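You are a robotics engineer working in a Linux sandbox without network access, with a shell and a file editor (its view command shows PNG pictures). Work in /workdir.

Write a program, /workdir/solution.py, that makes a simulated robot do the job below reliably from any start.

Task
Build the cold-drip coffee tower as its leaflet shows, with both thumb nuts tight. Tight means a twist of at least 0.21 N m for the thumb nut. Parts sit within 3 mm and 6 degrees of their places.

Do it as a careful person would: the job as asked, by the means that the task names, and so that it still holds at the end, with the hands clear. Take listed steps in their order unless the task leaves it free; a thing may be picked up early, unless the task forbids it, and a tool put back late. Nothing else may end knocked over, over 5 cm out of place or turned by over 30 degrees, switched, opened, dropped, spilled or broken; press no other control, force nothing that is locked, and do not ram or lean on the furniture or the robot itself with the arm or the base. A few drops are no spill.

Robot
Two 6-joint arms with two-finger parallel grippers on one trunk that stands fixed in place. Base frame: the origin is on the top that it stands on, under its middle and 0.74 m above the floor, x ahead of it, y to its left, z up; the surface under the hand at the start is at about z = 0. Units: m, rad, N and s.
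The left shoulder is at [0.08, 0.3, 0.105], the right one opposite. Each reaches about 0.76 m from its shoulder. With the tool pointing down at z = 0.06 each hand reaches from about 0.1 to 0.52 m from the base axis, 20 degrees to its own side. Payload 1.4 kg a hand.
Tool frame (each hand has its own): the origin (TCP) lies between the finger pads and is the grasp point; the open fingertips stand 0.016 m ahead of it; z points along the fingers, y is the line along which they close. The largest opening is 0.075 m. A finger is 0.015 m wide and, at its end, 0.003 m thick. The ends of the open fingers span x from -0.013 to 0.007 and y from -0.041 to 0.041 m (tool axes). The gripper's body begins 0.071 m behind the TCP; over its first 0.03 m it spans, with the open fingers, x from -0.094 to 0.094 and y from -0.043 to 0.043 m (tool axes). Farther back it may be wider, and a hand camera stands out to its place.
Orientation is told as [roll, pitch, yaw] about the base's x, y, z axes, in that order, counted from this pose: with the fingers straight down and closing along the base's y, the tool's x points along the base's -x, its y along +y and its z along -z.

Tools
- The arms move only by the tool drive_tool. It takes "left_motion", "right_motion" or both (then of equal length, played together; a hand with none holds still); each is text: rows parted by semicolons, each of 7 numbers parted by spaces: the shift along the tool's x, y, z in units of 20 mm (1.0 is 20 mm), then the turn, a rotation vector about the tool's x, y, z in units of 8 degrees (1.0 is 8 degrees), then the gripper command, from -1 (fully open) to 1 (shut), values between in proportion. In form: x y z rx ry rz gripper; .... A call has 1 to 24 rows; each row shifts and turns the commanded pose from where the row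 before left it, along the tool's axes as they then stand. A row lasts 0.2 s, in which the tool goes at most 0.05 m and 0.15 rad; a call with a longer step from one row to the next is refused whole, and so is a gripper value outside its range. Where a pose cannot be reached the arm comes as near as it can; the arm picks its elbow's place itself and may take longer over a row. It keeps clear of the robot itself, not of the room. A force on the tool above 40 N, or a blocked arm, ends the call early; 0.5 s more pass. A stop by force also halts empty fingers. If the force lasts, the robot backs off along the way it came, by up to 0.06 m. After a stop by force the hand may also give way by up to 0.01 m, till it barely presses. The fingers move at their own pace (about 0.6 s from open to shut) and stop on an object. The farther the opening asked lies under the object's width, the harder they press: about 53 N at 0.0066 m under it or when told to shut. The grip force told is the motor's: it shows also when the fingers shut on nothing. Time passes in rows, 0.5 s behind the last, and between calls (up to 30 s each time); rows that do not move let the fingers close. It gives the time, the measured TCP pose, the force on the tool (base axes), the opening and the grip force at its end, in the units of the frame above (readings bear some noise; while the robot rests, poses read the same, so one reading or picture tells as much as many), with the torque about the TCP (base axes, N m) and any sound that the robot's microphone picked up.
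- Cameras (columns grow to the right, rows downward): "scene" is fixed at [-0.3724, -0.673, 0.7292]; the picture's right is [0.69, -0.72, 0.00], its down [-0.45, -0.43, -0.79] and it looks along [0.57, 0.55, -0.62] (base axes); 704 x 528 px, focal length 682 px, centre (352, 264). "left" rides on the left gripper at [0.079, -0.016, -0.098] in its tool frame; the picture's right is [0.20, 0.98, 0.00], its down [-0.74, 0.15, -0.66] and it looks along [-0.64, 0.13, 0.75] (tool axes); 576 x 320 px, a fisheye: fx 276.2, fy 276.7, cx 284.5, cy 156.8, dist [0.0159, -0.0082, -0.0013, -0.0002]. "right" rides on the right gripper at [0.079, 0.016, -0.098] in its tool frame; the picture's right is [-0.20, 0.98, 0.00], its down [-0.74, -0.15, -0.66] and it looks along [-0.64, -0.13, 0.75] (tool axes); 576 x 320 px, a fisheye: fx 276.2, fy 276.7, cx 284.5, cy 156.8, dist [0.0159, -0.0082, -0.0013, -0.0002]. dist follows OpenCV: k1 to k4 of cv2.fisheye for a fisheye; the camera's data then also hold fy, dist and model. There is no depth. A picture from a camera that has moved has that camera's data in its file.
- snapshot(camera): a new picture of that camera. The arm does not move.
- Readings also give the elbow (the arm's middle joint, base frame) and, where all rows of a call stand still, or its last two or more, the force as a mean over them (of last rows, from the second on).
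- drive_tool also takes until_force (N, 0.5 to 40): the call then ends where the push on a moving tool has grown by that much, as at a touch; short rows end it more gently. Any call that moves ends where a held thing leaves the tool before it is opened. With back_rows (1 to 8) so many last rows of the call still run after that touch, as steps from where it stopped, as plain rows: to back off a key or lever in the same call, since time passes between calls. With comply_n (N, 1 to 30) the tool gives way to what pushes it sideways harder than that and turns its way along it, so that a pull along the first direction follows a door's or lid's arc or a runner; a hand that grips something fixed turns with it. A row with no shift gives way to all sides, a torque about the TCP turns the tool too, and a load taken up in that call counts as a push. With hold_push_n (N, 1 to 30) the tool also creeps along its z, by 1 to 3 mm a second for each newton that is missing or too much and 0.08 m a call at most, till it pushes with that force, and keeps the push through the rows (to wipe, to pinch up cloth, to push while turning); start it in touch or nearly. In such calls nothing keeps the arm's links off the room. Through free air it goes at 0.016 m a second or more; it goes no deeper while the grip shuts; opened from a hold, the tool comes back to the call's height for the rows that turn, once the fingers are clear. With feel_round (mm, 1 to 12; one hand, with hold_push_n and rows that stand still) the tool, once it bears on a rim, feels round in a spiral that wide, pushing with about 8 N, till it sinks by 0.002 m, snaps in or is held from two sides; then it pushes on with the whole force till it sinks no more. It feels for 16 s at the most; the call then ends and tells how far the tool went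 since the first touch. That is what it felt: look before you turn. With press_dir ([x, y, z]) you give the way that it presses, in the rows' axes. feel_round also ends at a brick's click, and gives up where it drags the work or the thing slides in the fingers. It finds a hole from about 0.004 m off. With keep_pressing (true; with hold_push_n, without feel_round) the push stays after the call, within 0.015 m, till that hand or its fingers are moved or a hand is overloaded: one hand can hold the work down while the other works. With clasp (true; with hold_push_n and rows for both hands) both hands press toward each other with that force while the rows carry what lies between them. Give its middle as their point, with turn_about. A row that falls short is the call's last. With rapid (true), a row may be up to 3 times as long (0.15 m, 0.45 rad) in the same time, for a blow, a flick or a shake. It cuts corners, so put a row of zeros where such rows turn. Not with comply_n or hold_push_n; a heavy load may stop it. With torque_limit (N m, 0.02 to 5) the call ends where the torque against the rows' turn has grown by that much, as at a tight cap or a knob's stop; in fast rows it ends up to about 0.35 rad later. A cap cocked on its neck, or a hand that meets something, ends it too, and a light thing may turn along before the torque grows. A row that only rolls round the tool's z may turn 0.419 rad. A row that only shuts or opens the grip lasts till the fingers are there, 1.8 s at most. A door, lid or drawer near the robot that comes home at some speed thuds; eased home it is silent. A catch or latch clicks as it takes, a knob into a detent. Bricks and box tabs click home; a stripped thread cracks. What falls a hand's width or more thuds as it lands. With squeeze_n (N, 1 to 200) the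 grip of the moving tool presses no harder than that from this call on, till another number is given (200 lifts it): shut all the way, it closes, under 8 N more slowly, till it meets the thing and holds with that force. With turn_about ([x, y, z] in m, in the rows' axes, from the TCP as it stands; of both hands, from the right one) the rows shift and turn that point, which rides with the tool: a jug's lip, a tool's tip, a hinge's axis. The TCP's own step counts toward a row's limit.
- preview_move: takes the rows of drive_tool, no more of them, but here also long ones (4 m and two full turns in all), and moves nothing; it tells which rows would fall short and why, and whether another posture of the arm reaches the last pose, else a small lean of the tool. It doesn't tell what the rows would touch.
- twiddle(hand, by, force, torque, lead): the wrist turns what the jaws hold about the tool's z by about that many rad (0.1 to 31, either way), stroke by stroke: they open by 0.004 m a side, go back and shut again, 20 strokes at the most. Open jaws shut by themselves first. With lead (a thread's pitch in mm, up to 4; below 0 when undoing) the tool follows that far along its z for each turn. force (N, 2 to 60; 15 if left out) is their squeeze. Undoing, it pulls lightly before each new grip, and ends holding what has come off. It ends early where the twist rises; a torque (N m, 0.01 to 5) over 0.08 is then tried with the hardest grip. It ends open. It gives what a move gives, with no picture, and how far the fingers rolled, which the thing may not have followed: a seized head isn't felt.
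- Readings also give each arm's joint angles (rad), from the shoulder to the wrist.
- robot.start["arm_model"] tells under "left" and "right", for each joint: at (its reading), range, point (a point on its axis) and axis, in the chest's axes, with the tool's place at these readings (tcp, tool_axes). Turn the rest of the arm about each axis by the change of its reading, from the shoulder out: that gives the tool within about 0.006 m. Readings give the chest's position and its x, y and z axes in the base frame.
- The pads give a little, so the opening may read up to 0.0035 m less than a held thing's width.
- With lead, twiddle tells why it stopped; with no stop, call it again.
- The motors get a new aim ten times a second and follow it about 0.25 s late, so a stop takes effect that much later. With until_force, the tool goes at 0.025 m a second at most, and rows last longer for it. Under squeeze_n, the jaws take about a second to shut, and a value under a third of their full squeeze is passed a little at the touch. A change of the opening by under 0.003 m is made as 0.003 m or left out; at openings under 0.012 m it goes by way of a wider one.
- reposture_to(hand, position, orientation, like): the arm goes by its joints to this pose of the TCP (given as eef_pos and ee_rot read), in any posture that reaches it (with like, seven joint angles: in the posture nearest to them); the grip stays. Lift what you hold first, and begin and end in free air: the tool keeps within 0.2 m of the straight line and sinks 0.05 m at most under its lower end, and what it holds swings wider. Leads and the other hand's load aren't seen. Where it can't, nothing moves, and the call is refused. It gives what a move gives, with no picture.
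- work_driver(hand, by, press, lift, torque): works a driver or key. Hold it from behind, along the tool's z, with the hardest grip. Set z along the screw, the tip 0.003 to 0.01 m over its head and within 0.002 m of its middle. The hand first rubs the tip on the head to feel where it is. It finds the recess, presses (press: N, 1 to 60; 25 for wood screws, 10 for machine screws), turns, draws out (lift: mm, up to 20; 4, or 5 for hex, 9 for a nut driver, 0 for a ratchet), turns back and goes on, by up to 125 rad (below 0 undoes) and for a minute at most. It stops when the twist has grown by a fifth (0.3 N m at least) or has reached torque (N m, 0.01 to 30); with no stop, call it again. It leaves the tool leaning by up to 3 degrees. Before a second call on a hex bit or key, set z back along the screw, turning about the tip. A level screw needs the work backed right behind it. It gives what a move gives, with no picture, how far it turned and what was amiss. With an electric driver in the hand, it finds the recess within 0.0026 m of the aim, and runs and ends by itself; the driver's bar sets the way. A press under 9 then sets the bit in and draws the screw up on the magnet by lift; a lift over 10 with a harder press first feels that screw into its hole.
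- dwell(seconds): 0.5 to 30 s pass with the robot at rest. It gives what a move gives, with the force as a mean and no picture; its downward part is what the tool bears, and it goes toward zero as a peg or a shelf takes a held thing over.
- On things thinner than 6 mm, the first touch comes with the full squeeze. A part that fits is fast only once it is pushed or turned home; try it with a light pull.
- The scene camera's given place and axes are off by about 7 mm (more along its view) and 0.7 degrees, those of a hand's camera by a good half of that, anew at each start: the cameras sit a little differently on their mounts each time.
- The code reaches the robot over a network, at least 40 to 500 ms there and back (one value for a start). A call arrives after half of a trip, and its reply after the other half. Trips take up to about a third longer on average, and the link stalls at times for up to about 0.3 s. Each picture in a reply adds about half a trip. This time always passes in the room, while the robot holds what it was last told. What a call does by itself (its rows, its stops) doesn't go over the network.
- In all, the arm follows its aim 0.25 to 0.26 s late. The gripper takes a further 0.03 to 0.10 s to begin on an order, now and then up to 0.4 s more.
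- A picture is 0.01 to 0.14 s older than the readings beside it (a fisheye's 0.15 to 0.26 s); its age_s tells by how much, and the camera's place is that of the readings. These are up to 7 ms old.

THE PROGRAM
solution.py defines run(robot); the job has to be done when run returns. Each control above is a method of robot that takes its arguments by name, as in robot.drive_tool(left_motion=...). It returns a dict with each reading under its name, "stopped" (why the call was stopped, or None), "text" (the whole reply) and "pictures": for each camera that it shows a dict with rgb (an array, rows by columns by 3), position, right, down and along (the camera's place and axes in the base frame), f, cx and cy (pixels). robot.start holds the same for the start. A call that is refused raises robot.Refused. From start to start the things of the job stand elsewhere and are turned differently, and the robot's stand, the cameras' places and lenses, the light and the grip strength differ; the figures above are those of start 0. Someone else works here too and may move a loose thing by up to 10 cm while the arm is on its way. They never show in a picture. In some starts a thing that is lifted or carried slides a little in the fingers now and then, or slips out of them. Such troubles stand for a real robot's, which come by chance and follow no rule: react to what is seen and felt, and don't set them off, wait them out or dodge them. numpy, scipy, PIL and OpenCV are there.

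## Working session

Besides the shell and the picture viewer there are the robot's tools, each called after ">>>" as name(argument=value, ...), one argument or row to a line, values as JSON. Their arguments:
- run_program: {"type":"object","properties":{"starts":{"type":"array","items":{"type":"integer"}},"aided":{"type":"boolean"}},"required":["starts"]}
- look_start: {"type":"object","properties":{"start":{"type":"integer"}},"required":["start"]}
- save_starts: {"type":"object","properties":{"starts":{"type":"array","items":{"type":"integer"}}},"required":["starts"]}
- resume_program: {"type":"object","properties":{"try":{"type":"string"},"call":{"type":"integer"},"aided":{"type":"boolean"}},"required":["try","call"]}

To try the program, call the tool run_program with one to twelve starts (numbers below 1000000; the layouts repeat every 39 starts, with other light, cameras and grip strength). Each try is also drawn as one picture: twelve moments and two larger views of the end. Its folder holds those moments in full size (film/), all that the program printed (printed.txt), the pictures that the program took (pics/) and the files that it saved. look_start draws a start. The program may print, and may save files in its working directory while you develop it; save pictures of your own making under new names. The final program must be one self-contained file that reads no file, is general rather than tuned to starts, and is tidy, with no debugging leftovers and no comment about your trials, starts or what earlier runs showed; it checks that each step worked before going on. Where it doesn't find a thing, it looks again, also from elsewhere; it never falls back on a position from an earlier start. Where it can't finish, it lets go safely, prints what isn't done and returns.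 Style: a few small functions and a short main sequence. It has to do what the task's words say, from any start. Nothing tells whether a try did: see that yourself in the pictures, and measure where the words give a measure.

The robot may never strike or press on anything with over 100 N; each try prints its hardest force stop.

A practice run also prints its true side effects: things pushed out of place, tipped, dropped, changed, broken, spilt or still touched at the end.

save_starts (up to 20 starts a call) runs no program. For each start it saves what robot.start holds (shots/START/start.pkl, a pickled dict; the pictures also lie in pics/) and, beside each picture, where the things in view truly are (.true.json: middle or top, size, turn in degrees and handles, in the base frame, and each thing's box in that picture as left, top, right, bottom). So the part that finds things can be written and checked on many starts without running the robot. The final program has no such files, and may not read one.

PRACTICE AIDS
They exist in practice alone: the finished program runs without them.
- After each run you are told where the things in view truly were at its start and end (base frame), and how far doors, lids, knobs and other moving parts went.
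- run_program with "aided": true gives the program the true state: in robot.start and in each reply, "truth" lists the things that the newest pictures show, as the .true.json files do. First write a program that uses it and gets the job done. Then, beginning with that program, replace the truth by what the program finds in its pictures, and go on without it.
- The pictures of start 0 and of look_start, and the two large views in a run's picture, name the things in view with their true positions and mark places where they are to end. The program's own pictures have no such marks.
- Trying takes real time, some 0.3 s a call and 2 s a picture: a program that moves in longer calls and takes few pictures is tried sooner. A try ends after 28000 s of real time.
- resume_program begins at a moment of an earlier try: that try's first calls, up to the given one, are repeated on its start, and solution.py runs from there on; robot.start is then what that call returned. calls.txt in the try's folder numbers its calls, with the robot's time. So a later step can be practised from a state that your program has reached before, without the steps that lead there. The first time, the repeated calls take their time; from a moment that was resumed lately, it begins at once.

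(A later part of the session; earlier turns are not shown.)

```bash
cd /workdir; cat src/h_plan.py src/j_nuts.py
```

```text
# ---------------------------------------------------------------- planning

# The leaflet's steps. In mm on the base: where a part goes, the height at which it rests, the height at
# which it begins to fit closely, and how far it may slide home by itself; then the part that centres it.
Step = namedtuple('Step', 'kind x seat rim drop within')
STEPS = [Step('carafe', 0, 25, 28, 0, None),
         Step('tube', -75, 25, 219, 45, None), Step('tube', 75, 25, 219, 45, None),
         Step('shelf', 0, 105, 219, 30, None),
         Step('grounds', 0, 99, 115, 0, None), Step('strainer', 0, 119.5, 153, 12, 'grounds'),
         Step('tube', -75, 115, 219, 20, None), Step('tube', 75, 115, 219, 20, None),
         Step('shelf', 0, 195, 219, 0, None),
         Step('nut', -75, 213, 219, 0, None), Step('nut', 75, 213, 219, 0, None),
         Step('flask', 0, 184.5, 194.5, 0, None), Step('lid', 0, 256, 263, 0, 'flask')]
# How round parts are held, in mm: their width, the point of the fingers that meets their axis, and its heights.
HOLDS = {'carafe': (58, 0, (36, 50)), 'tube': (18, 6, (65, 71)), 'grounds': (52, 0, (36, 44)),
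         'strainer': (43.4, 7, (37, 42)), 'flask': (58, 0, (48, 62)), 'lid': (18, 9, (24, 27)),
         'nut': (27.6, 10, (10, 11.5, 13))}
UP = np.array([0, 0, 1.])


class Seat(Thing):
    """A part as it would rest on the base or on the board."""

    def __init__(self, kind, holder, local, rim=0., drop=0.):
        super().__init__(kind, local)
        self.holder, self.rim, self.drop = holder, rim, drop

    def above(self, height):
        """The shift that raises a pose square off the holder."""
        return shift(*self.holder.pose[:3, 2] * height)


def seat_of(rig, step):
    x, y = rig.one(step.within).local[:2, 3] / 2 if step.within else (step.x * MM, 0)
    return Seat(step.kind, rig.one('base'), shift(x, y, step.seat * MM), (step.rim - step.seat) * MM, step.drop * MM)


def free_seats(rig, thing, attitudes):
    """Places on the board with room all round, where a part can rest in one of some attitudes."""
    board, seats = rig.one('board'), []
    others = [other for other in rig.things if other not in (thing, board)] + [Thing('board', board.pose, board.solids[2:])]
    for x, y, yaw, which in rig.rng.uniform([-.15, -.41, -np.pi, 0], [.15, .41, np.pi, len(attitudes)], (500, 4)):
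        local = shift(x, y) @ spin(2, yaw) @ attitudes[int(which)] @ shift(*-thing.middle)
        points = carry(local, thing.points)
        seat = Seat(thing.kind, board, shift(z=.01 - points[:, 2].min()) @ local)
        points = carry(seat.pose, thing.points[::3]) if (abs(points[:, :2]) < [.158, .42]).all() else None
        if points is not None and min(other.distance(points).min() for other in others) > .025:
            seats.append(seat)
    return seats[:60]


def attitudes(kind):
    """The ways in which a part rests safely: the flask only lying, flat parts only upright."""
    return [spin(1, np.pi / 2)] if kind == 'flask' else [shift()] + [spin(1, np.pi / 2)] * (kind not in ('shelf', 'lid'))


def grasps(kind):
    """Tool poses in a part's own frame, with their costs, for each width between the fingers."""
    if kind == 'shelf':
        arms = [(x, 0, heading) for x in (46, 57) for heading in (0, np.pi)]
        ring = [(28.7 * np.cos(a), 28.7 * np.sin(a), a + side * np.pi / 2) for a in np.arange(50, 131, 10) * DEG for side in (-1, 1)]
        sets = [(28, 10, (10, 12), arms, 0), (16, 10, (10, 12), ring, 1)]
    else:
        sets = [(*HOLDS[kind], [(0, 0, 0)], 0)]
    for width, depth, heights, spots, cost in sets:
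        options = [(shift(x * MM, y * MM, z * MM) @ pointing(heading, tilt * DEG) @ shift(MM, 0, -depth * MM),
                    cost + (z - heights[0]) / heights[0] * 3 + (tilt / 70) ** 2)
                   for x, y, heading in spots for z in heights for tilt in [*range(-100, 101, 5), -120, 120, -140, 140]]
        yield width * MM, *map(np.array, zip(*options))


def turns(kind):
    """The turns about its axis that leave a part as it is."""
    return spin(2, np.arange(0, 360, 180 if kind == 'shelf' else 10) * DEG)


def spread(width):
    """The opening that clears a part."""
    return min(OPEN, width + (.013 if width < .017 else .02))


def backed(poses, distance):
    """Tool poses drawn back and up."""
    return shift(*np.moveaxis(distance * unit(UP - poses[..., :3, 2]), -1, 0)) @ poses


def tighter(space, poses, ease):
    """Lowers the ease of each way, which is 0 where it is blocked, to what these tool poses on it leave."""
    ease, open_ = ease.copy(), ease > 0
    q = solve(space.arm.stand, poses[open_])
    ease[open_] = np.minimum(ease[open_], np.maximum(np.minimum(space(q) / .003, (space.arm.slack(q) - .035) / .08), 0))
    return ease


def strain(ease):
    return np.where(ease > 0, 3 * np.exp(-ease), np.inf)


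def pick_costs(space, tools):
    """What it costs to come to each tool pose, and to lift a part from there."""
    ease = np.full(tools.shape[:-2], 9.)
    for poses in tools, backed(tools, .02), backed(tools, .05), shift(z=.035) @ tools:
        ease = tighter(space, poses, ease)
    return strain(ease)


def put_costs(space, tools, seat):
    """What it costs to lower a part to each tool pose at its seat, and how far above it to let go."""
    ease, best, drop = np.full(tools.shape[:-2], 9.), np.full(tools.shape[:-2], np.inf), np.zeros(tools.shape[:-2])
    top = seat.rim + .02
    for height in np.r_[np.linspace(top, seat.drop, 2 + int(top / .035))[:-1], np.linspace(seat.drop, 0, 1 + int(seat.drop / .0059))]:
        poses = seat.above(height) @ tools
        ease = tighter(space, poses, ease)
        if height <= seat.drop:
            cost = strain(tighter(space, backed(poses, .045), tighter(space, backed(poses, .02), ease))) + height / .012
            best, drop = np.minimum(best, cost), np.where(cost < best, height, drop)
    return best, drop


def lone_space(rig, arm, *openings, skip=()):
    """The room of an empty hand while the other arm is parked."""
    other = rig.other(arm)
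    things = [thing for thing in rig.things if thing is not arm.held and thing not in skip]
    return Space(arm, things + [rig.mast] + other.things(mirrored(other, PARK), SHUT), openings)


Grasp = namedtuple('Grasp', 'cost arm thing pose width')


def best_grasps(rig, things, seat, skip=()):
    """For each of the things, the cheapest way to take it such that it can be put in the seat; cheapest first."""
    best = {thing: Grasp(np.inf, None, thing, None, None) for thing in things}
    near = [thing for thing in things if norm(thing.centre - seat.centre) < .06]
    for arm in rig.arms:
        for width, poses, costs in grasps(seat.kind):
            turned = turns(seat.kind)[:, None] @ poses
            costs = costs + put_costs(lone_space(rig, arm, width, spread(width), skip=[*skip, *near]), seat.pose @ turned, seat)[0].min(0)
            turned, costs = turned[:, costs < np.inf], costs[costs < np.inf]
            for thing in things if len(costs) else ():
                total = costs + pick_costs(lone_space(rig, arm, spread(width), skip=skip), thing.pose @ turned)
                total += rig.rng.uniform(0, rig.setbacks, total.shape)
                index = np.unravel_index(total.argmin(), total.shape)
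                if total[index] < best[thing].cost:
                    best[thing] = Grasp(total[index], arm, thing, turned[index], width)
    return sorted(best.values(), key=lambda grasp: grasp.cost)


def detour(rig, things, seat):
    """For a part that cannot go straight to its seat: a grasp, and a place to set it down and take it anew."""
    thing = things[rig.rng.integers(len(things))]
    onward = best_grasps(rig, free_seats(rig, thing, attitudes(thing.kind)), seat, [thing])
    for later in sorted(onward, key=lambda grasp: min(grasp.cost, 30) + norm(grasp.thing.centre - thing.centre) / .1):
        grasp = best_grasps(rig, [thing], later.thing)[0]
        if grasp.cost < np.inf:
            return grasp, later.thing
    raise Trouble('no way to take the %s' % seat.kind)


def vantage(rig, arm, points, keep_clear=(), across=UP, slope=.35):
    """Joint angles from which an arm's camera has a good view of some points, best at right angles to a line."""
    count, rng, middle = 6000, rig.rng, np.mean(points, 0)
    sight = unit(np.c_[rng.uniform(-.8, .8, count), rng.uniform(-.35, .1, count), np.ones(count)])
    reach = rng.uniform(.12, .32, count)
    tools = shift(*middle) @ pointing(rng.uniform(-2.6, 2.6, count), rng.uniform(-.9, 1.1, count)) @ spin(0, rng.normal(0, .25, count))
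    tools = tools @ shift(*-carry(arm.camera, sight * reach[:, None]).T)
    q, cameras = solve(arm.stand, tools), tools @ arm.camera
    seen, lines = carry(inv(cameras), np.array(points)), unit(middle - cameras[:, :3, 3])
    cost = reach / .06 + ((lines[:, 2] + slope) / .3) ** 2 + np.nan_to_num(abs(q - arm.q).max(1))
    cost += 4 * (unit(lines[:, :2]) @ unit(across[:2])) ** 2
    cost += 3 * (abs(seen[..., :2]) > seen[..., 2:] * [1.2, .5]).any(-1).sum(1)
    order = np.argsort(cost + 99 * (arm.slack(q) < .06))[:500]
    order = order[rig.space(arm, more=keep_clear)(q[order]) > .012][:60]
    screens = [thing for thing in rig.things if thing.kind not in FIXTURES] + rig.other(arm).things()
    for i in order:
        eye, own = cameras[i, :3, 3], Thing('hand', tools[i], hand(arm.side, 4))
        rays = np.vstack([point + np.outer(np.linspace(.03, norm(eye - point) - .025, 30), unit(eye - point)) for point in points])
        gaps = np.min([thing.distance(rays) for thing in screens + [own]], 0).reshape(len(points), -1).min(1)
        cost[i] += 5 * np.clip(1 - gaps / .008, 0, 1).sum()
    return q[order[cost[order].argmin()]] if len(order) else mirrored(arm, PARK)


# ---------------------------------------------------------------- the thumb nuts

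NUT, PITCH, SEATED, TWIST = .0276, .001, .205, .3
CLOCK = spin(2, -np.arange(0, 360, 5) * DEG)


def longest(good):
    """The length and start of the longest unbroken run in a cycle."""
    return max((np.argmin(np.r_[np.roll(good, -i), False]), i) for i in range(len(good)))


def on_rod(nut, height=None):
    """The frame of a nut on its rod, square with the base."""
    return nut.holder.pose @ shift(.075 * np.sign(nut.local[0, 3]), 0, height or nut.local[2, 3])


def sweep(rig, nut):
    """For the longest clockwise stroke round a nut: its angle, the arm and its first tool pose in the nut's frame.

    The hands cannot point straight down at that height, so they lean and swing round the rod.
    """
    options = []
    for arm in rig.arms:
        space = lone_space(rig, arm, NUT, NUT + .014, skip=[nut])
        for tilt in range(25, 80, 5):
            tools, ease = CLOCK @ shift(z=.0135) @ pointing(0, tilt * DEG) @ shift(MM, 0, -.01), np.full(len(CLOCK), 9.)
            for poses in on_rod(nut) @ tools, on_rod(nut, SEATED) @ tools, backed(on_rod(nut) @ tools, .025):
                ease = tighter(space, poses, ease)
            length, start = longest(ease > .5)
            options.append((min(length - 1, 26) * 5 * DEG - tilt * 1e-3, arm, tools[start]))
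    return max(options, key=lambda option: option[0])


def stroke(rig, arm, nut, angle, firm):
    """Grips a nut, turns it and lets go; gives how far it went and whether the twist stopped it."""
    rig.grip(arm, 0, squeeze_n=40 if firm else 15)
    if abs(arm.width + .0015 - NUT) > .004:
        raise Trouble('the nut is not between the fingers')
    axis, before, part = on_rod(nut), arm.pose, np.linspace(0, min(angle, .6) if firm else angle, 40)
    arc = solve(arm.stand, axis @ shift(z=-PITCH * part / (2 * np.pi)) @ spin(2, -part) @ inv(axis) @ before)
    try:
        rig.follow(arm, arc[:np.argmin(np.r_[arm.slack(arc) > 0, False])], pace=.3 if firm else 1.25, free=False, torque_limit=TWIST)
        stopped = False
    except Stopped:
        stopped = True
    turned = -step_of(inv(axis) @ arm.pose @ inv(before) @ axis)[5]
    rig.grip(arm, NUT + .014)
    nut.local = shift(z=-PITCH * turned / (2 * np.pi)) @ nut.local
    rig.doubt(nut, (.05, .05, .15, .1, .1, .1))
    rig.doubt(nut.holder, JOGGED)
    return turned, stopped


def screw(rig, nut):
    """Runs a nut down its thread, until the twist has stopped two strokes in a row with the nut on the shelf."""
    angle, arm, start = sweep(rig, nut)
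    if angle < 15 * DEG:
        raise Trouble('no room to turn the nut')
    park(rig, rig.other(arm))
    rig.travel(arm, solve(arm.stand, backed(on_rod(nut) @ start, .025)), NUT + .014)
    rig.look(arm)
    stops = 0
    for _ in range(int(9 * 2 * np.pi / angle) + 25):
        rig.slide(arm, on_rod(nut) @ start, pace=1.25)
        rig.look(arm)
        confirm(rig, nut.holder)
        rig.creep(arm, on_rod(nut) @ start, [(on_rod(nut) @ start)[:3, 3]], .0012)
        down = nut.local[2, 3] < SEATED + .001
        turned, stopped = stroke(rig, arm, nut, angle, down or stops > 0)
        stops = stops + 1 if stopped else 0
        if down and stops > 1 and turned < 20 * DEG:
            rig.slide(arm, backed(arm.pose, .025), pace=.7)
            return nut
    raise Trouble('the nut does not get tight')
```

```bash
cd /workdir; cat src/i_work.py src/y_job.py src/z_run.py
```

```text
# ---------------------------------------------------------------- taking and putting

# Doubts in mm and degrees: of a part in the fingers, in the tool's axes, and of the tower after a touch.
GRIPPED, SLIPPED, JOGGED = (1.5, .3, 1.5, .5, 2, .5), (1.5, .1, 1.5, .2, 2, .2), (1.5, 1.5, .2, .4, .4, .8)


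def park(rig, arm):
    rig.travel(arm, mirrored(arm, PARK), None if arm.held else SHUT)


def confirm(rig, *needed):
    """Makes sure that the last pictures showed the needed things, and missed none of the loose ones."""
    for thing in rig.things:
        count, support = rig.support[thing]
        if count > 20 and support < .33 if thing in needed else thing.missed > 14 and not thing.holder and thing.kind not in FIXTURES:
            rig.lose(thing)
            raise Trouble('the %s is not where it was' % thing.kind)


def track(rig, thing, pivot, *arms):
    """Looks at a part that may have slid up or down, or swung about the y axis of a pivot."""
    def catch(views):
        scene = [each for each in rig.things + rig.fixed if each is not thing]
        best = Guess(thing.kind, thing.pose, views, scene)
        if best.views and best.support < .42:
            swings = pivot @ spin(1, np.array([0, -.2, .2, -.4, .4])) @ inv(pivot) @ thing.pose
            tries = [Guess(thing.kind, shift(z=z) @ pose, views, scene) for z in np.arange(-.042, .03, .007) for pose in swings]
            best = max([best] + [guess for guess in tries if guess.support > best.support + .08], key=lambda guess: guess.support)
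        if best.support > .3 and abs(carry(best.thing.pose, thing.points) - carry(thing.pose, thing.points))[:, 2].mean() > .003:
            thing.local = thing.local @ inv(thing.pose) @ best.thing.pose
            rig.loosen(thing, 1.5, fresh=True)

    rig.look(*arms, first=catch)


def inspect(rig, thing):
    """Settles the pose of a part that was not seen clearly, with close pictures from several sides."""
    arm, views = rig.arms[int(thing.centre[1] < 0)], []
    park(rig, rig.other(arm))
    for heading in np.arange(4) * np.pi / 4:
        rig.travel(arm, vantage(rig, arm, [thing.centre], across=spin(2, heading)[:3, 0], slope=.7), SHUT)
        views.append(rig.snap(arm))
        rig.absorb(views[-1:])
    for view in views:
        view.locate()
    scene = [each for each in rig.things + rig.fixed if each is not thing]
    thing.local, thing.unclear = polished(Guess(thing.kind, thing.pose, views, scene), scene, rig.rng).thing.pose, False
    rig.loosen(thing, 1, fresh=True)


def gripping(arm):
    return abs(arm.width + .001 - arm.grasp.width) < .004


def feel(rig, arm):
    """Makes sure that a held part is still between the fingers."""
    if not gripping(arm):
        thing = arm.held
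        rig.lose(thing)
        raise Trouble('the %s is not between the fingers' % thing.kind)


def watch(rig, arm, *others):
    """Measures how a part sits in the fingers; gives how far it has slid since it was taken."""
    feel(rig, arm)
    rig.doubt(arm.held, SLIPPED, inv(arm.held.local))
    track(rig, arm.held, arm.pose, arm, *others)
    step = step_of(arm.held.local @ arm.grasp.pose)
    return np.hypot(norm(step[:3]), .03 * norm(step[3:]))


def fitting(kind):
    """The points of a part, in its own frame, that have to meet the tower exactly."""
    return np.array([[-.075, 0, 0], [.075, 0, 0]] if kind == 'shelf' else [[0, 0, .01 * (kind == 'flask')]])


def threaded(rig, thing):
    x, y, z = carry(inv(rig.one('base').pose) @ thing.pose, fitting(thing.kind)).T
    return ((np.hypot(abs(x) - .075, y) < .005) & (z < .215)).any()


def take(rig, grasp):
    """Grips a part and, unless it is on a rod, lifts it; tells whether it is well held."""
    _, arm, thing, pose, width = grasp
    park(rig, rig.other(arm))
    high = solve(arm.stand, backed(thing.pose @ pose, .11))
    if rig.space(arm, [spread(width)])(high) > .012:
        rig.travel(arm, high, spread(width))
        rig.look(arm)
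        confirm(rig)
    rig.travel(arm, solve(arm.stand, backed(thing.pose @ pose, .05)), spread(width))
    rig.loosen(thing, 1)
    for distance, tolerance in (.04, .002), (0, .001):
        rig.look(arm)
        confirm(rig, thing)
        goal = backed(thing.pose @ pose, distance)
        rig.slide(arm, goal, pace=.6)
        rig.creep(arm, goal, [goal[:3, 3]], tolerance)
    rig.look(arm)
    confirm(rig, thing)
    rig.grip(arm, 0, squeeze_n=200)
    off = step_of(inv(arm.pose) @ thing.pose @ pose) * [1, 0, 1, 0, 1, 0]
    thing.rested, arm.held, arm.grasp, thing.holder, thing.local = thing.pose, thing, grasp, arm, nudge(off) @ inv(pose)
    rig.doubt(thing, GRIPPED, inv(thing.local), fresh=True)
    feel(rig, arm)
    if not threaded(rig, thing):
        rig.slide(arm, shift(z=.035) @ arm.pose, pace=.6, free=False)
    if watch(rig, arm) > .009 or rig.support[thing][1] < .3:
        rig.slide(arm, thing.rested @ inv(thing.local), pace=.5, free=False)
        release(rig, arm, thing.rested)
        raise Trouble('the %s slid in the fingers' % thing.kind)


def release(rig, arm, pose):
    """Opens the fingers, draws them back and looks whether the part has come to rest in this pose."""
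    thing, pivot = arm.held, arm.pose
    rig.grip(arm, spread(arm.grasp.width))
    arm.held, thing.holder, thing.local, thing.missed = None, None, pose, 0
    rig.loosen(thing, 1.2, fresh=True)
    rig.doubt(rig.one('base'), JOGGED)
    rig.slide(arm, backed(arm.pose, .045), pace=.7, free=False)
    track(rig, thing, pivot, *rig.arms)
    confirm(rig, thing)


def way_down(rig, arm, seat):
    """The cost of putting the held part in a seat, the best turn about its axis, and how far above it to let go."""
    spins, width = turns(seat.kind), arm.grasp.width
    costs, drops = put_costs(lone_space(rig, arm, width, spread(width)), seat.pose @ spins @ inv(arm.held.local), seat)
    return costs.min(), spins[costs.argmin()], drops[costs.argmin()]


def set_down(rig, arm, seats=()):
    """Puts the held part on the board: in one of some seats, or else wherever there is room."""
    thing, as_held = arm.held, nudge(step_of(arm.held.pose) * [0, 0, 0, 1, 1, 1])
    for ways in attitudes(thing.kind)[:1], attitudes(thing.kind), [as_held]:
        seats = [*seats, *sorted(free_seats(rig, thing, ways), key=lambda seat: norm(seat.centre - thing.centre))]
    for seat in seats:
        cost, turn, _ = way_down(rig, arm, seat)
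        if cost < np.inf:
            park(rig, rig.other(arm))
            rig.travel(arm, solve(arm.stand, seat.above(.02) @ seat.pose @ turn @ inv(thing.local)))
            watch(rig, arm)
            rig.slide(arm, seat.above(-.001) @ seat.pose @ turn @ inv(thing.local), pace=.4, free=False)
            return release(rig, arm, seat.pose @ turn)
    raise Trouble('no place to set the %s down' % thing.kind)


def enter(rig, arm, seat, turn, drop):
    """Lines the held part up over its seat, with the other camera watching; tells whether it went in."""
    thing, watcher, base, spots = arm.held, rig.other(arm), seat.holder, fitting(seat.kind)

    def part(height):
        return seat.above(height) @ seat.pose @ turn

    def tool(height):
        return part(height) @ inv(thing.local)

    sweep = [tool(seat.rim + .02), tool(seat.rim), tool((seat.rim + drop) / 2), tool(drop), backed(tool(drop), .045)]
    sweep = [each for q in solve(arm.stand, np.array(sweep)) if np.isfinite(q).all() for each in arm.things(q, OPEN)]
    rig.travel(arm, solve(arm.stand, tool(seat.rim + .02)))
    rig.travel(watcher, vantage(rig, watcher, carry(part(seat.rim), spots), sweep, arm.pose[:3, 2]))
    entry = max(seat.rim - .011, drop)
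    for _ in range(4):
        if watch(rig, arm, watcher) > .016 or rig.support[thing][1] < .25:
            return False
        confirm(rig, base)
        rig.slide(arm, tool(seat.rim + .005), pace=.5)
        for tolerance in .001, .0007:
            rig.creep(arm, tool(seat.rim + .003), carry(part(seat.rim + .003), spots), tolerance)
            rig.look(arm, watcher)
        rig.slide(arm, tool(entry - .001), pace=.3, free=False)
        rig.doubt(base, JOGGED)
        watch(rig, arm, watcher)
        if (carry(inv(seat.pose) @ thing.pose, spots) - spots)[:, 2].max() < (seat.rim + entry) / 2:
            return True
        rig.slide(arm, tool(seat.rim + .012), pace=.5, free=False)
        rig.doubt(base, JOGGED)
    return False


def put(rig, arm, seat):
    """Puts the held part in its seat in the tower, or back on the board if it does not go in."""
    thing = arm.held
    cost, turn, drop = way_down(rig, arm, seat)
    if threaded(rig, thing):
        turn = max(turns(seat.kind), key=lambda turn: np.trace(inv(thing.pose) @ seat.pose @ turn))
    elif cost == np.inf or not enter(rig, arm, seat, turn, drop):
        set_down(rig, arm)
        raise Trouble('the %s did not go in' % thing.kind)
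    if (inv(seat.pose) @ thing.pose)[2, 3] > drop + .002:
        rig.slide(arm, seat.above(drop) @ seat.pose @ turn @ inv(thing.local), pace=.8, free=False)
        rig.doubt(seat.holder, JOGGED)
        watch(rig, arm, rig.other(arm))
    release(rig, arm, seat.pose @ turn)


def sits(thing, seat):
    """Whether a part is in a seat; a nut may be anywhere on the thread."""
    local = inv(seat.pose) @ thing.pose
    x, y, z = (carry(local, fitting(seat.kind)) - fitting(seat.kind) * np.sign(local[0, 0]) ** [1, 0, 0]).T
    return thing.kind == seat.kind and np.hypot(x, y).max() < .0026 and local[2, 2] > np.cos(5 * DEG) and (
        -.0095 < z[0] < .003 if seat.kind == 'nut' else abs(z).max() < .002)


def mount(rig, step):
    """Makes one try at getting a part into its seat; gives the part if it is there."""
    seat = seat_of(rig, step)
    parts = [thing for thing in rig.things if thing.kind == step.kind and thing.holder is not seat.holder]
    if not any(arm.held for arm in rig.arms) and not any(sits(thing, seat) for thing in parts):
        parts = [thing for thing in parts if threaded(rig, thing)] or parts
        for thing in parts:
            if thing.unclear:
                inspect(rig, thing)
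        grasp = best_grasps(rig, parts, seat)[0]
        if grasp.cost == np.inf:
            grasp, stopover = detour(rig, parts, seat)
            take(rig, grasp)
            return set_down(rig, grasp.arm, [stopover])
        take(rig, grasp)
    for arm in rig.arms:
        if arm.held:
            put(rig, arm, seat)
    for thing in parts:
        if sits(thing, seat):
            rig.fasten(thing, seat.holder)
            return thing
    raise Trouble('the %s does not sit right' % step.kind)


# ---------------------------------------------------------------- the job

def look_around(rig):
    """Pictures from all round by each empty hand, from other places each time."""
    views = []
    for arm in rig.arms:
        if not arm.held:
            park(rig, rig.other(arm))
            for q in mirrored(arm, SURVEY + rig.rng.normal(0, .12, SURVEY.shape)):
                if rig.space(arm, [SHUT])(q) > .02:
                    rig.travel(arm, q, SHUT)
                    views.append(rig.snap(arm))
            park(rig, arm)
    return views


def search(rig, views):
    """Looks in the views for the things whose places are not known, the large ones first."""
    if rig.things:
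        rig.absorb(views)
        for thing in list(rig.things):
            if rig.support[thing][0] > 60 and rig.support[thing][1] < .3 and not thing.holder and thing.kind not in FIXTURES:
                rig.lose(thing)
    for kinds, needs in (['board'], [.1]), (['leaflet', 'base'], [.48, .3]), (SHAPES, [.48, .36]):
        for need in needs:
            if any(thing.kind in kinds for thing in rig.lost) and find(rig, views, kinds, need):
                rig.absorb(views, 6)


def take_stock(rig):
    """Calibrates the arms and the cameras' colours, and finds the things on the table."""
    views = rig.survey()
    rig.covariance = 4 * calibrate(rig.arms, views)
    for arm in rig.arms:
        arm.gains = balance([view for view in views if view.arm is arm])
    rig.lost = [Thing(kind, shift()) for kind in ['board', 'leaflet', 'base'] + [step.kind for step in STEPS]]
    search(rig, views)


def back_off(rig, arm):
    """Opens an empty hand and draws it away from whatever is near."""
    if arm.opening < SHUT:
        rig.grip(arm, min(arm.width + .016, OPEN))
    away = straight(arm, arm.pose, backed(arm.pose, .04))
    if rig.space(arm)(arm.q) < .005 and (arm.slack(away) > 0).all():
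        rig.follow(arm, away, pace=.6, free=False)


def recover(rig):
    """Gets the hands clear after a setback, and looks for whatever has gone missing."""
    for arm in rig.arms:
        if arm.held and not gripping(arm):
            rig.lose(arm.held)
        if not arm.held:
            back_off(rig, arm)
    if rig.lost:
        search(rig, look_around(rig))
    if rig.lost:
        raise Trouble('the %s is not in sight' % rig.lost[0].kind)


def persist(rig, action, subject):
    """Repeats an action till it gives a result."""
    for rig.setbacks in range(8):
        try:
            if rig.setbacks or rig.lost:
                recover(rig)
            result = action(rig, subject)
            if result:
                return result
        except Trouble as trouble:
            print('Setback at the %s: %s.' % (subject.kind, trouble))
    raise Trouble('too many setbacks at the %s' % subject.kind)


def review(rig, parts):
    """Looks the tower over with both hands; gives the steps whose parts are not in their seats."""
    base = rig.one('base')
    for part in parts.values():
        rig.loosen(part, .7)
    for height in .22, .1:
        for arm in rig.arms:
            park(rig, rig.other(arm))
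            rig.travel(arm, vantage(rig, arm, carry(base.pose, np.array([[-.075, 0, height], [.075, 0, height]])), across=base.pose[:3, 0]), SHUT)
            rig.look(arm)
    return [step for step, part in parts.items() if part.missed > 14 or not sits(part, seat_of(rig, step))]


def withdraw(rig, arm):
    """Lets go of any part where it cannot fall, and takes the arm out of the way."""
    try:
        if arm.held and not threaded(rig, arm.held):
            set_down(rig, arm)
        arm.held = None
        back_off(rig, arm)
        park(rig, arm)
    except Trouble as trouble:
        print('The %s arm stays where it is: %s.' % (arm.name, trouble))


def run(robot):
    rig, parts = Rig(robot), {}
    try:
        take_stock(rig)
        for step in STEPS:
            part = persist(rig, mount, step)
            parts[step] = persist(rig, screw, part) if step.kind == 'nut' else part
        undone = review(rig, parts)
    except Trouble as trouble:
        print('Giving up: %s.' % trouble)
        undone = STEPS[len(parts):]
    for arm in rig.arms:
        withdraw(rig, arm)
    print('Not done: %s.' % ', '.join(step.kind for step in undone) if undone else 'The tower is built.')
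```

```bash
cd /workdir; cat dev/log.py dev/fake.py dev/plantest.py dev/lg.sh dev/st.sh dev/show.py dev/sub.py dev/sweeps.py; ls found; ls runs
```

```text
import pickle, time, traceback, json, os
class Logged:
    """dev only: logs every call and keeps the pictures"""
    def __init__(s,robot):
        s.robot=robot; s.start=robot.start; s.Refused=robot.Refused; s.truth=robot.start.get('truth'); s.t0=time.time()
        s.log=[('start',{},dict(robot.start,pictures={c:dict(p,rgb=None) for c,p in robot.start.get('pictures',{}).items()}),None)]; s.out=open('out.txt','w'); s.clock=0
        for c,p in robot.start.get('pictures',{}).items(): cv2.imwrite('s_%s.png'%c,p['rgb'][...,::-1])
    def say(s,*a): print('[%d t=%.0f r=%.0f]'%(len(s.log)-1,s.clock,time.time()-s.t0),*a,file=s.out,flush=True)
    def __getattr__(s,name):
        def call(**k):
            r=getattr(s.robot,name)(**k); s.truth=r.get('truth',s.truth); s.clock=r.get('clock',s.clock)
            for c,p in r.get('pictures',{}).items(): cv2.imwrite('v%04d.png'%len(s.log),p['rgb'][...,::-1])
            s.log.append((name,k,dict(r,pictures={c:dict(p,rgb=None) for c,p in r.get('pictures',{}).items()}),None))
            ex=[l for l in r['text'].split('\n') if l and not l.startswith(('left_','right_','chest','clock','taken','left joints allow','right joints allow','head pan'))]
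            if ex: s.say('   #',name,ex)
            return r
        return call
    def save(s): pickle.dump(s.log,open('log.pkl','wb'))
KINDS={'tower base':'base','coffee carafe':'carafe','spacer tube':'tube','tower shelf':'shelf','grounds cylinder':'grounds','coffee strainer':'strainer','water flask':'flask','flask lid':'lid','thumb nut':'nut','blue work board':'board','coffee tower leaflet':'leaflet'}
def true_things(truth):
    out=[]
    for t in truth:
        k=KINDS[t['name']]; yaw=t['yaw']*DEG+(np.pi/2 if k in('board','leaflet') else 0)
        out.append(Thing(k,shift(*t['centre'])@spin(2,yaw)@shift(z=-t['size'][2]/2))); out[-1].truth=t
    return out
def mmdeg(p): return (step_of(p)/np.repeat([MM,DEG],3)).round(1).tolist()
def tru(t):
    T=[u for u in (L.truth or []) if KINDS[u['name']]==t.kind]
    return min(T,key=lambda u:norm(t.centre-u['centre']),default=None)
def tdiff(t):
    "estimate less truth"
    u=tru(t)
    if not u or t.kind in('board','leaflet'): return ''
    return 'err%s tilt %.1f/%s'%(((t.centre-u['centre'])/MM).round(1),np.degrees(np.arccos(min(1,t.pose[2,2]))),u['tilt'])+(' yaw %.1f/%s'%(np.degrees(np.arctan2(t.pose[1,0],t.pose[0,0])),u['yaw']) if t.kind in('base','shelf') else '')
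FOCUS=[None]
def last(): return [e[2] for e in L.log[-30:] if 'left_force' in e[2]][-1]
def trace():
    G=globals()
    def wrap(owner,name,after,before=None):
        f=getattr(owner,name) if owner else G[name]
        def g(*a,**k):
            n=len(L.log)
            if before: before(*a,**k)
            r=f(*a,**k)
            if after: after(r,len(L.log)-n,*a,**k)
            return r
        setattr(owner,name,g) if owner else G.__setitem__(name,g)
    def looked(r,n,rig,*arms,**k):
        t=FOCUS[0]; b=rig.one('base'); s=lambda t:'%d/%.2f'%rig.support.get(t,(0,0))
        if t is None: return
        rel=inv(b.pose)@t.pose; near=abs(rel[1,3])<.02 and abs(rel[0,3])<.1
        say('  look',''.join(a.name[0] for a in arms),t.kind,s(t),tdiff(t),*(('| at',(rel[:3,3]/MM).round(1),'lean',(rel[:2,2]/DEG).round(1),'yaw %.1f'%np.degrees(np.arctan(rel[1,0]/rel[0,0])) if t.kind=='shelf' else '','| base',s(b),tdiff(b)) if near else ()),
            *['MISS %s %.0f %s'%(x.kind,x.missed,s(x)) for x in rig.things if x.missed>4 and x.kind not in FIXTURES])
    def stroked(r,n,rig,arm,nut,*a,**k):
        e=[e[2] for e in L.log[-n:] if e[0]=='drive_tool' and 'torque_limit' in e[1]][-1]; u=tru(nut) or {}; b=tru(nut.holder) or {}
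        say('  STROKE %.0f'%np.degrees(r[0]),r[1:],a[1:],'z %.2f'%(nut.local[2,3]/MM),'w',e[arm.name+'_gripper_width'],e[arm.name+'_grasp_force'],'F',e[arm.name+'_force'],'M',e[arm.name+'_wrist_torque'],'before: nut',u.get('centre'),u.get('yaw'),'base',b.get('centre'),b.get('yaw'),b.get('tilt'))
    def stock(r,n,rig,*a): say('STOCK lost',[t.kind for t in rig.lost],'; '.join('%s %.2f%s %s'%(t.kind,rig.support.get(t,(0,0))[1],'?'*int(t.unclear),tdiff(t)) for t in rig.things))
    wrap(Rig,'look',looked)
    wrap(Rig,'creep',lambda r,n,rig,arm,goal,pts,tol:say('  creep',n,'miss',((carry(arm.pose@inv(goal),np.array(pts))-pts)/MM).round(1).tolist()))
    wrap(Rig,'slide',lambda r,n,rig,arm,goal,**k:say('  slide miss',((arm.pose-goal)[:3,3]/MM).round(1),'F',last()[arm.name+'_force']))
    wrap(Rig,'grip',lambda r,n,rig,arm,o,**k:say('  grip',arm.name[0],'%.1f -> %.1f'%(o/MM,arm.width/MM),last()[arm.name+'_grasp_force']))
    wrap(Rig,'lose',None,lambda rig,t:say('LOSE',t.kind,t.missed,rig.support.get(t),tdiff(t)))
    wrap(None,'take',lambda r,n,rig,g:say('  held off plan',mmdeg(g.thing.local@g.pose)),lambda rig,g:(FOCUS.__setitem__(0,g.thing),say('TAKE',g.thing.kind,g.arm.name,'cost %.1f'%g.cost,'at',g.pose[:3,3]/MM,'t %.0f'%np.degrees(np.arccos(-g.pose[2,2])))))
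    wrap(None,'enter',lambda r,n,*a:say(' ENTERED',r),lambda rig,arm,seat,turn,drop,*a:say(' ENTER',seat.kind,'drop',drop))
    wrap(None,'release',None,lambda rig,arm,pose:say(' RELEASE off',mmdeg(inv(pose)@arm.held.pose)))
    wrap(None,'set_down',None,lambda *a:say('SET DOWN'))
    wrap(None,'inspect',lambda r,n,rig,t:say(' INSPECTED',t.kind,tdiff(t)),lambda rig,t:say('INSPECT',t.kind,tdiff(t)))
    wrap(None,'sweep',lambda r,n,*a:say(' SWEEP %.0f'%np.degrees(r[0]),r[1].name,'t %.0f'%np.degrees(np.arccos(-r[2][2,2]))))
    wrap(None,'stroke',stroked); wrap(None,'search',stock)
    wrap(None,'recover',None,lambda rig:say('RECOVER',rig.setbacks))
    wrap(None,'review',lambda r,n,rig,parts:say('REVIEW',r,'; '.join('%s %s m%.0f'%(p.kind,((p.local[:3,3]/MM)-[s.x,0,s.seat]).round(1),p.missed) for s,p in parts.items())))
    def persisted(r,n,rig,action,subject):
        PARTS.append((action.__name__,r)); say('DONE',action.__name__,subject.kind,'setbacks',rig.setbacks,tdiff(r),(r.local[:3,3]/MM).round(1)); checkpoint(rig,len(PARTS))
    wrap(None,'persist',persisted); wrap(None,'take_stock',lambda r,n,rig:checkpoint(rig,0))
    G['print']=lambda *a,**k:(PRINT(*a,**k),k or say('PRINT',*a))
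PARTS=[]; PRINT=print
def checkpoint(rig,tag):
    memo={}
    def enc(o):
        if isinstance(o,(Arm,Thing,Rig)):
            if id(o) not in memo:
                memo[id(o)]=[type(o).__name__,None]; memo[id(o)][1]={k:enc(v) for k,v in vars(o).items() if k not in('solids','points','middle','robot','guesses')}
            return ('@',id(o))
        if isinstance(o,Grasp): return ('G',[enc(x) for x in o])
        if isinstance(o,(list,tuple)): return ('L',[enc(x) for x in o])
        if isinstance(o,dict): return ('D',[(enc(k),enc(v)) for k,v in o.items()])
        return o
    root=enc([rig,PARTS]); pickle.dump((root,memo,len(L.log)-1),open('ck_%s.pkl'%tag,'wb')); say('CHECKPOINT',tag,'cpu %.0f'%time.process_time(),'MB',__import__('resource').getrusage(0).ru_maxrss//1024); L.save()
def restore(robot,data):
    root,memo,_=data; objs={i:object.__new__(globals()[c]) for i,(c,_) in memo.items()}
    def dec(o):
        if not isinstance(o,tuple): return o
        return objs[o[1]] if o[0]=='@' else Grasp(*map(dec,o[1])) if o[0]=='G' else [dec(x) for x in o[1]] if o[0]=='L' else {dec(k):dec(v) for k,v in o[1]}
    for i,(c,v) in memo.items():
        if c in('Thing','Seat'): Thing.__init__(objs[i],v['kind'],None)
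        vars(objs[i]).update({k:dec(x) for k,x in v.items()})
    rig,parts=dec(root); rig.robot=robot; rig.support={k:tuple(v) for k,v in rig.support.items()}; return rig,parts
def resumed(data):
    "makes run() go on from a checkpoint"
    G=globals(); rig,parts=restore(L,data); real,todo=G['persist'],list(parts); PARTS.extend(parts)
    Rig.__init__=lambda self,robot:vars(self).update(vars(rig)); G['take_stock']=lambda rig:None
    G['persist']=lambda *a:todo.pop(0)[1] if todo else real(*a)
main=final=run
def run(robot):
    global say, L
    np.set_printoptions(precision=4,suppress=True,linewidth=200)
    L=Logged(robot); say=L.say
    try: trace(); main(L)
    except Exception: say(traceback.format_exc()); PRINT('CRASH')
    L.save()
# kinematic stand-in for the robot, to test programs offline (no vision: fit is stubbed)
import sys; sys.path.insert(0,'/workdir/dev')
from plantest import *
from scipy.spatial.transform import Rotation
class Fake:
    class Refused(Exception): pass
    def __init__(s,start):
        s.start=dict(start); s.r={k:v for k,v in start.items() if k!='pictures'}; s.r['clock']=0; s.T={}; s.plan={h:S.shift(.06,.3*k,.105) for h,k in S.SIDES.items()}; s.width=lambda h:0
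        for h in s.plan:
            T=S.shift(*start[h+'_eef_pos']); T[:3,:3]=Rotation.from_euler('xyz',start[h+'_ee_rot']).as_matrix(); s.T[h]=T@S.DOWN
        s.q={h:S.solve(s.plan[h],s.T[h]) for h in s.T}; s.rng=np.random.default_rng(1)
    def drive_tool(s,**k):
        for h in s.T:
            if h+'_motion' not in k: continue
            rows=np.array([r.split() for r in k[h+'_motion'].split(';')],float); assert len(rows)<=24
            d=np.array([7,14,16,14,14,14])*1e-3*(1+.1*s.rng.normal(size=6))
            for r in rows:
                st=r[:6]*np.repeat([.02,8*S.DEG],3)
                assert S.norm(st[:3])<=.05 and S.norm(st[3:])<=.15,'ROW TOO LONG'
                s.T[h]=s.T[h]@S.nudge(st); a=S.solve(s.plan[h],s.T[h]); assert np.isfinite(a).all(); s.q[h]=np.clip(s.q[h],a-d,a+d)
            T=S.frames(s.plan[h],s.q[h])[-1]
            s.r[h+'_eef_pos']=T[:3,3].tolist(); s.r[h+'_ee_rot']=Rotation.from_matrix((T@S.DOWN)[:3,:3]).as_euler('xyz').tolist(); w=(1-rows[-1,6])/2*.075; s.r[h+'_gripper_width']=w if w>1e-4 else s.width(h)
        s.r['clock']+=.2*len(rows)+.8
        return dict(s.r,stopped='torque' if 'torque_limit' in k and s.tight() else None,text='')
    def reposture_to(s,hand,**k): s.T[hand]=S.frames(s.plan[hand],s.q[hand])[-1]; return dict(s.r,stopped=None,text='')
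    def snapshot(s,camera): s.r['clock']+=.4; return dict(pictures={camera:s.start['pictures'][camera]},text='',stopped=None)
def faked(n):
    import os; os.makedirs('/tmp/fk',exist_ok=True); os.chdir('/tmp/fk')
    rig=setup(n); F=Fake(rig.robot.start); S.L=rig.robot=S.Logged(F); S.say=S.L.say; S.cv2.imwrite=lambda *a:0; S.fit=lambda v,t,s,a,c,**k:(c,{x:(200,.7) for x in t})
    take=S.take
    def tk(rig,g,*a): F.width=lambda h:g.width-.001; return take(rig,g,*a)
    S.take=tk; stroke=S.stroke
    def st(rig,arm,nut,*a):
        F.width=lambda h:.026; F.tight=lambda:nut.local[2,3]<.2052; r=stroke(rig,arm,nut,*a); nut.local[2,3]=max(.205,nut.local[2,3]-.001); return (0,True) if r[1] else r
    S.stroke=st; S.trace()
    for a in rig.arms: rig.follow(a,S.between(a.q,a.q-[0,0,.65,0,0,0])); rig.grip(a,.004)
    return rig
if __name__=='__main__':
    rig=faked(int(sys.argv[1])); S.Rig.__init__=lambda self,robot:vars(self).update(vars(rig)); S.take_stock=lambda r:None
    S.final(S.L); print(S.L.clock,time.time()-S.L.t0,len(S.L.log))
import sys; sys.path.insert(0,'/workdir/dev')
from layouts import *
def setup(n):
    st=pickle.load(open('/workdir/shots/%d/start.pkl'%n,'rb')); rig=S.Rig(types.SimpleNamespace(start=st))
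    try:
        T,E=pickle.load(open('/workdir/found/%d.pkl'%n,'rb'))
        for x,e in zip(rig.arms,E): x.errors=e; x.correct()
        for k,p in T: t=S.Thing(k,p); t.rested=p; rig.doubt(t,[1]*6)
    except FileNotFoundError:
        for t in S.true_things(truth(n)):
            if t.kind=='board': t.local[2,3]=0
            if t.truth['tilt']>1 and t.kind!='board': t.local[2,3]=max(t.local[2,3],.01)
            t.rested=t.pose; rig.doubt(t,[1]*6)
        for a in rig.arms: a.errors[S.STAND][4]=-.016; a.correct()
    return rig
def tag(g): return '%s%.1f t%d%s'%(g.arm.name[0].upper(),g.cost,round(np.degrees(np.arctan2(np.hypot(*g.pose[:2,2])*np.sign(-g.pose[2,0]),-g.pose[2,2]))),' ring' if g.width<.017 else '')
if __name__=='__main__':
  for n in map(int,sys.argv[1:]):
    rig=setup(n); base=rig.one('base'); out=[]; t0=time.time()
    for step in S.STEPS:
        seat=S.seat_of(rig,step); txt=step.kind[:2]+' '
        for k in range(3):
            loose=[t for t in rig.things if t.kind==step.kind and not t.holder]; g=S.best_grasps(rig,loose,seat)[0]; t=g.thing
            if g.cost<np.inf: txt+=tag(g); break
            try: g,spot=S.detour(rig,loose,seat); txt+='RELAY(%s %.0f) '%(tag(g),np.degrees(np.arccos(spot.pose[2,2]))); g.thing.local=spot.pose
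            except S.Trouble: txt+='XXXX'; break
        t.holder=base; t.local=seat.local
        if step.kind=='nut': a,arm,T=S.sweep(rig,t); txt+=' sw%s%d t%d'%(arm.name[0],np.degrees(a),np.degrees(np.arccos(-T[2,2]))); t.local=S.shift(z=-.008)@t.local
        out.append(txt)
    print(n,'%.0fs'%(time.time()-t0),'|'.join(out),flush=True)
#!/bin/sh
# lg.sh run start from to
awk -v a=$3 -v b=$4 '{n=substr($1,2)+0} n>=a && n<=b' /workdir/runs/$1_start$2/out.txt | sed 's/ t=[0-9]* r=[0-9]*//; s/np.True_/T/; s/np.False_/F/; s/False/F/g; s/True/T/g; s/[,()]//g; s/  */ /g; s/\[ /[/g; s/; the commanded pose is now the measured one//' | cut -c1-${5:-190}
#!/bin/sh
# st.sh run start : compact stroke log
grep -h 'STROKE\|SWEEP\|PRINT\|DONE.*nut' /workdir/runs/$1_start$2/out.txt | sed 's/STROKE//; s/before: //; s/ t=[0-9]* r=[0-9]*//; s/np.True_/T/; s/np.False_/F/; s/False/F/g; s/True/T/g; s/[,()]//g; s/ w 0.0/ w/; s/  */ /g; s/0\.\([0-9]\)/.\1/g; s/\.0 / /g' | cut -c1-135
import sys,os; sys.path.insert(0,'/workdir/dev')
from view import *
# show.py cols scale run:start:call ...
ims=[];lab=[]
for a in sys.argv[3:]:
    n,s,cs=a.split(':')
    for c in cs.split(','):
        m=cv2.imread(folder(int(n),int(s))+'/v%04d.png'%int(c))[::-1,::-1,::-1]; ims.append((255*(m/255.)**.8).astype('u1')); lab.append('%s:%s'%(s,c))
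sheet(ims,int(sys.argv[1]),float(sys.argv[2]),labels=lab)
def sub(f,a,b):
    f='/workdir/'+f; s=open(f).read(); assert s.count(a)==1,(f,a,s.count(a)); open(f,'w').write(s.replace(a,b))
import sys,re,numpy as np
for s in sys.argv[2:]:
    cur=None; out=[]
    for l in open('/workdir/runs/%s_start%s/out.txt'%(sys.argv[1],s)):
        if 'SWEEP' in l: cur=[l.split('SWEEP')[1].strip(),[],l.split()[0][1:],[],[]]; out.append(cur)
        elif cur and 'creep' in l: cur[3].append(int(l.split('creep')[1].split()[0]))
        elif cur and 'look' in l and ' nut ' in l: cur[4].append([float(x) for x in re.search(r'nut (\d+)/([\d.]+)',l).groups()])
        elif cur and 'STROKE' in l:
            m=re.search(r'z ([\d.]+) .*nut \[(.*?)\] (\S+) base \[(.*?)\] (\S+)',l)
            if m: cur[1].append([float(m[1]),*eval(m[2]),float(m[3]),*eval(m[4]),float(m[5])])
        elif 'DONE' in l or 'PRINT' in l: cur=None
    for name,r,c,cr,lk in out:
        r=np.array(r)
        if len(r)<3: continue
        free=r[r[:,3]>.2235] if (r[:,3]>.2235).sum()>1 else r[:1]; d=lambda a:'%4.0fmm %3.0fdeg'%(np.hypot(*(a[-1,1:3]-a[0,1:3]))*1e3,a[-1,-1]-a[0,-1])
        print(s,c,name.ljust(16),'nut',r[0,1:3],'free n%2d'%len(free),d(free),'| tight n%2d'%(len(r)-len(free)),d(r[len(free)-1:]),'z %.1f'%r[-1,0],'creep %.1f'%np.mean(cr),'see %d/%.2f'%tuple(np.median(lk,0)))
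0.pkl
1.pkl
11.pkl
16.pkl
17.pkl
2.pkl
20.pkl
22.pkl
23.pkl
24.pkl
3.pkl
34.pkl
36.pkl
4.pkl
5.pkl
6.pkl
9.pkl
003_start0
004_start0
005_start0
006_start0
007_start35
008_start17
008_start2
008_start22
008_start9
009_start0
009_start35
010_start35
011_start0
011_start12
011_start35
012_start0
012_start35
013_start12
013_start35
014_start1
014_start11
014_start16
014_start20
014_start23
014_start24
014_start3
014_start34
014_start36
014_start4
014_start5
014_start6
015_start0
015_start1
015_start11
015_start12
015_start17
015_start2
015_start20
015_start22
015_start3
015_start35
015_start5
015_start9
016_start0
016_start1
016_start11
016_start12
016_start17
016_start2
016_start22
016_start3
016_start35
016_start5
016_start9
```

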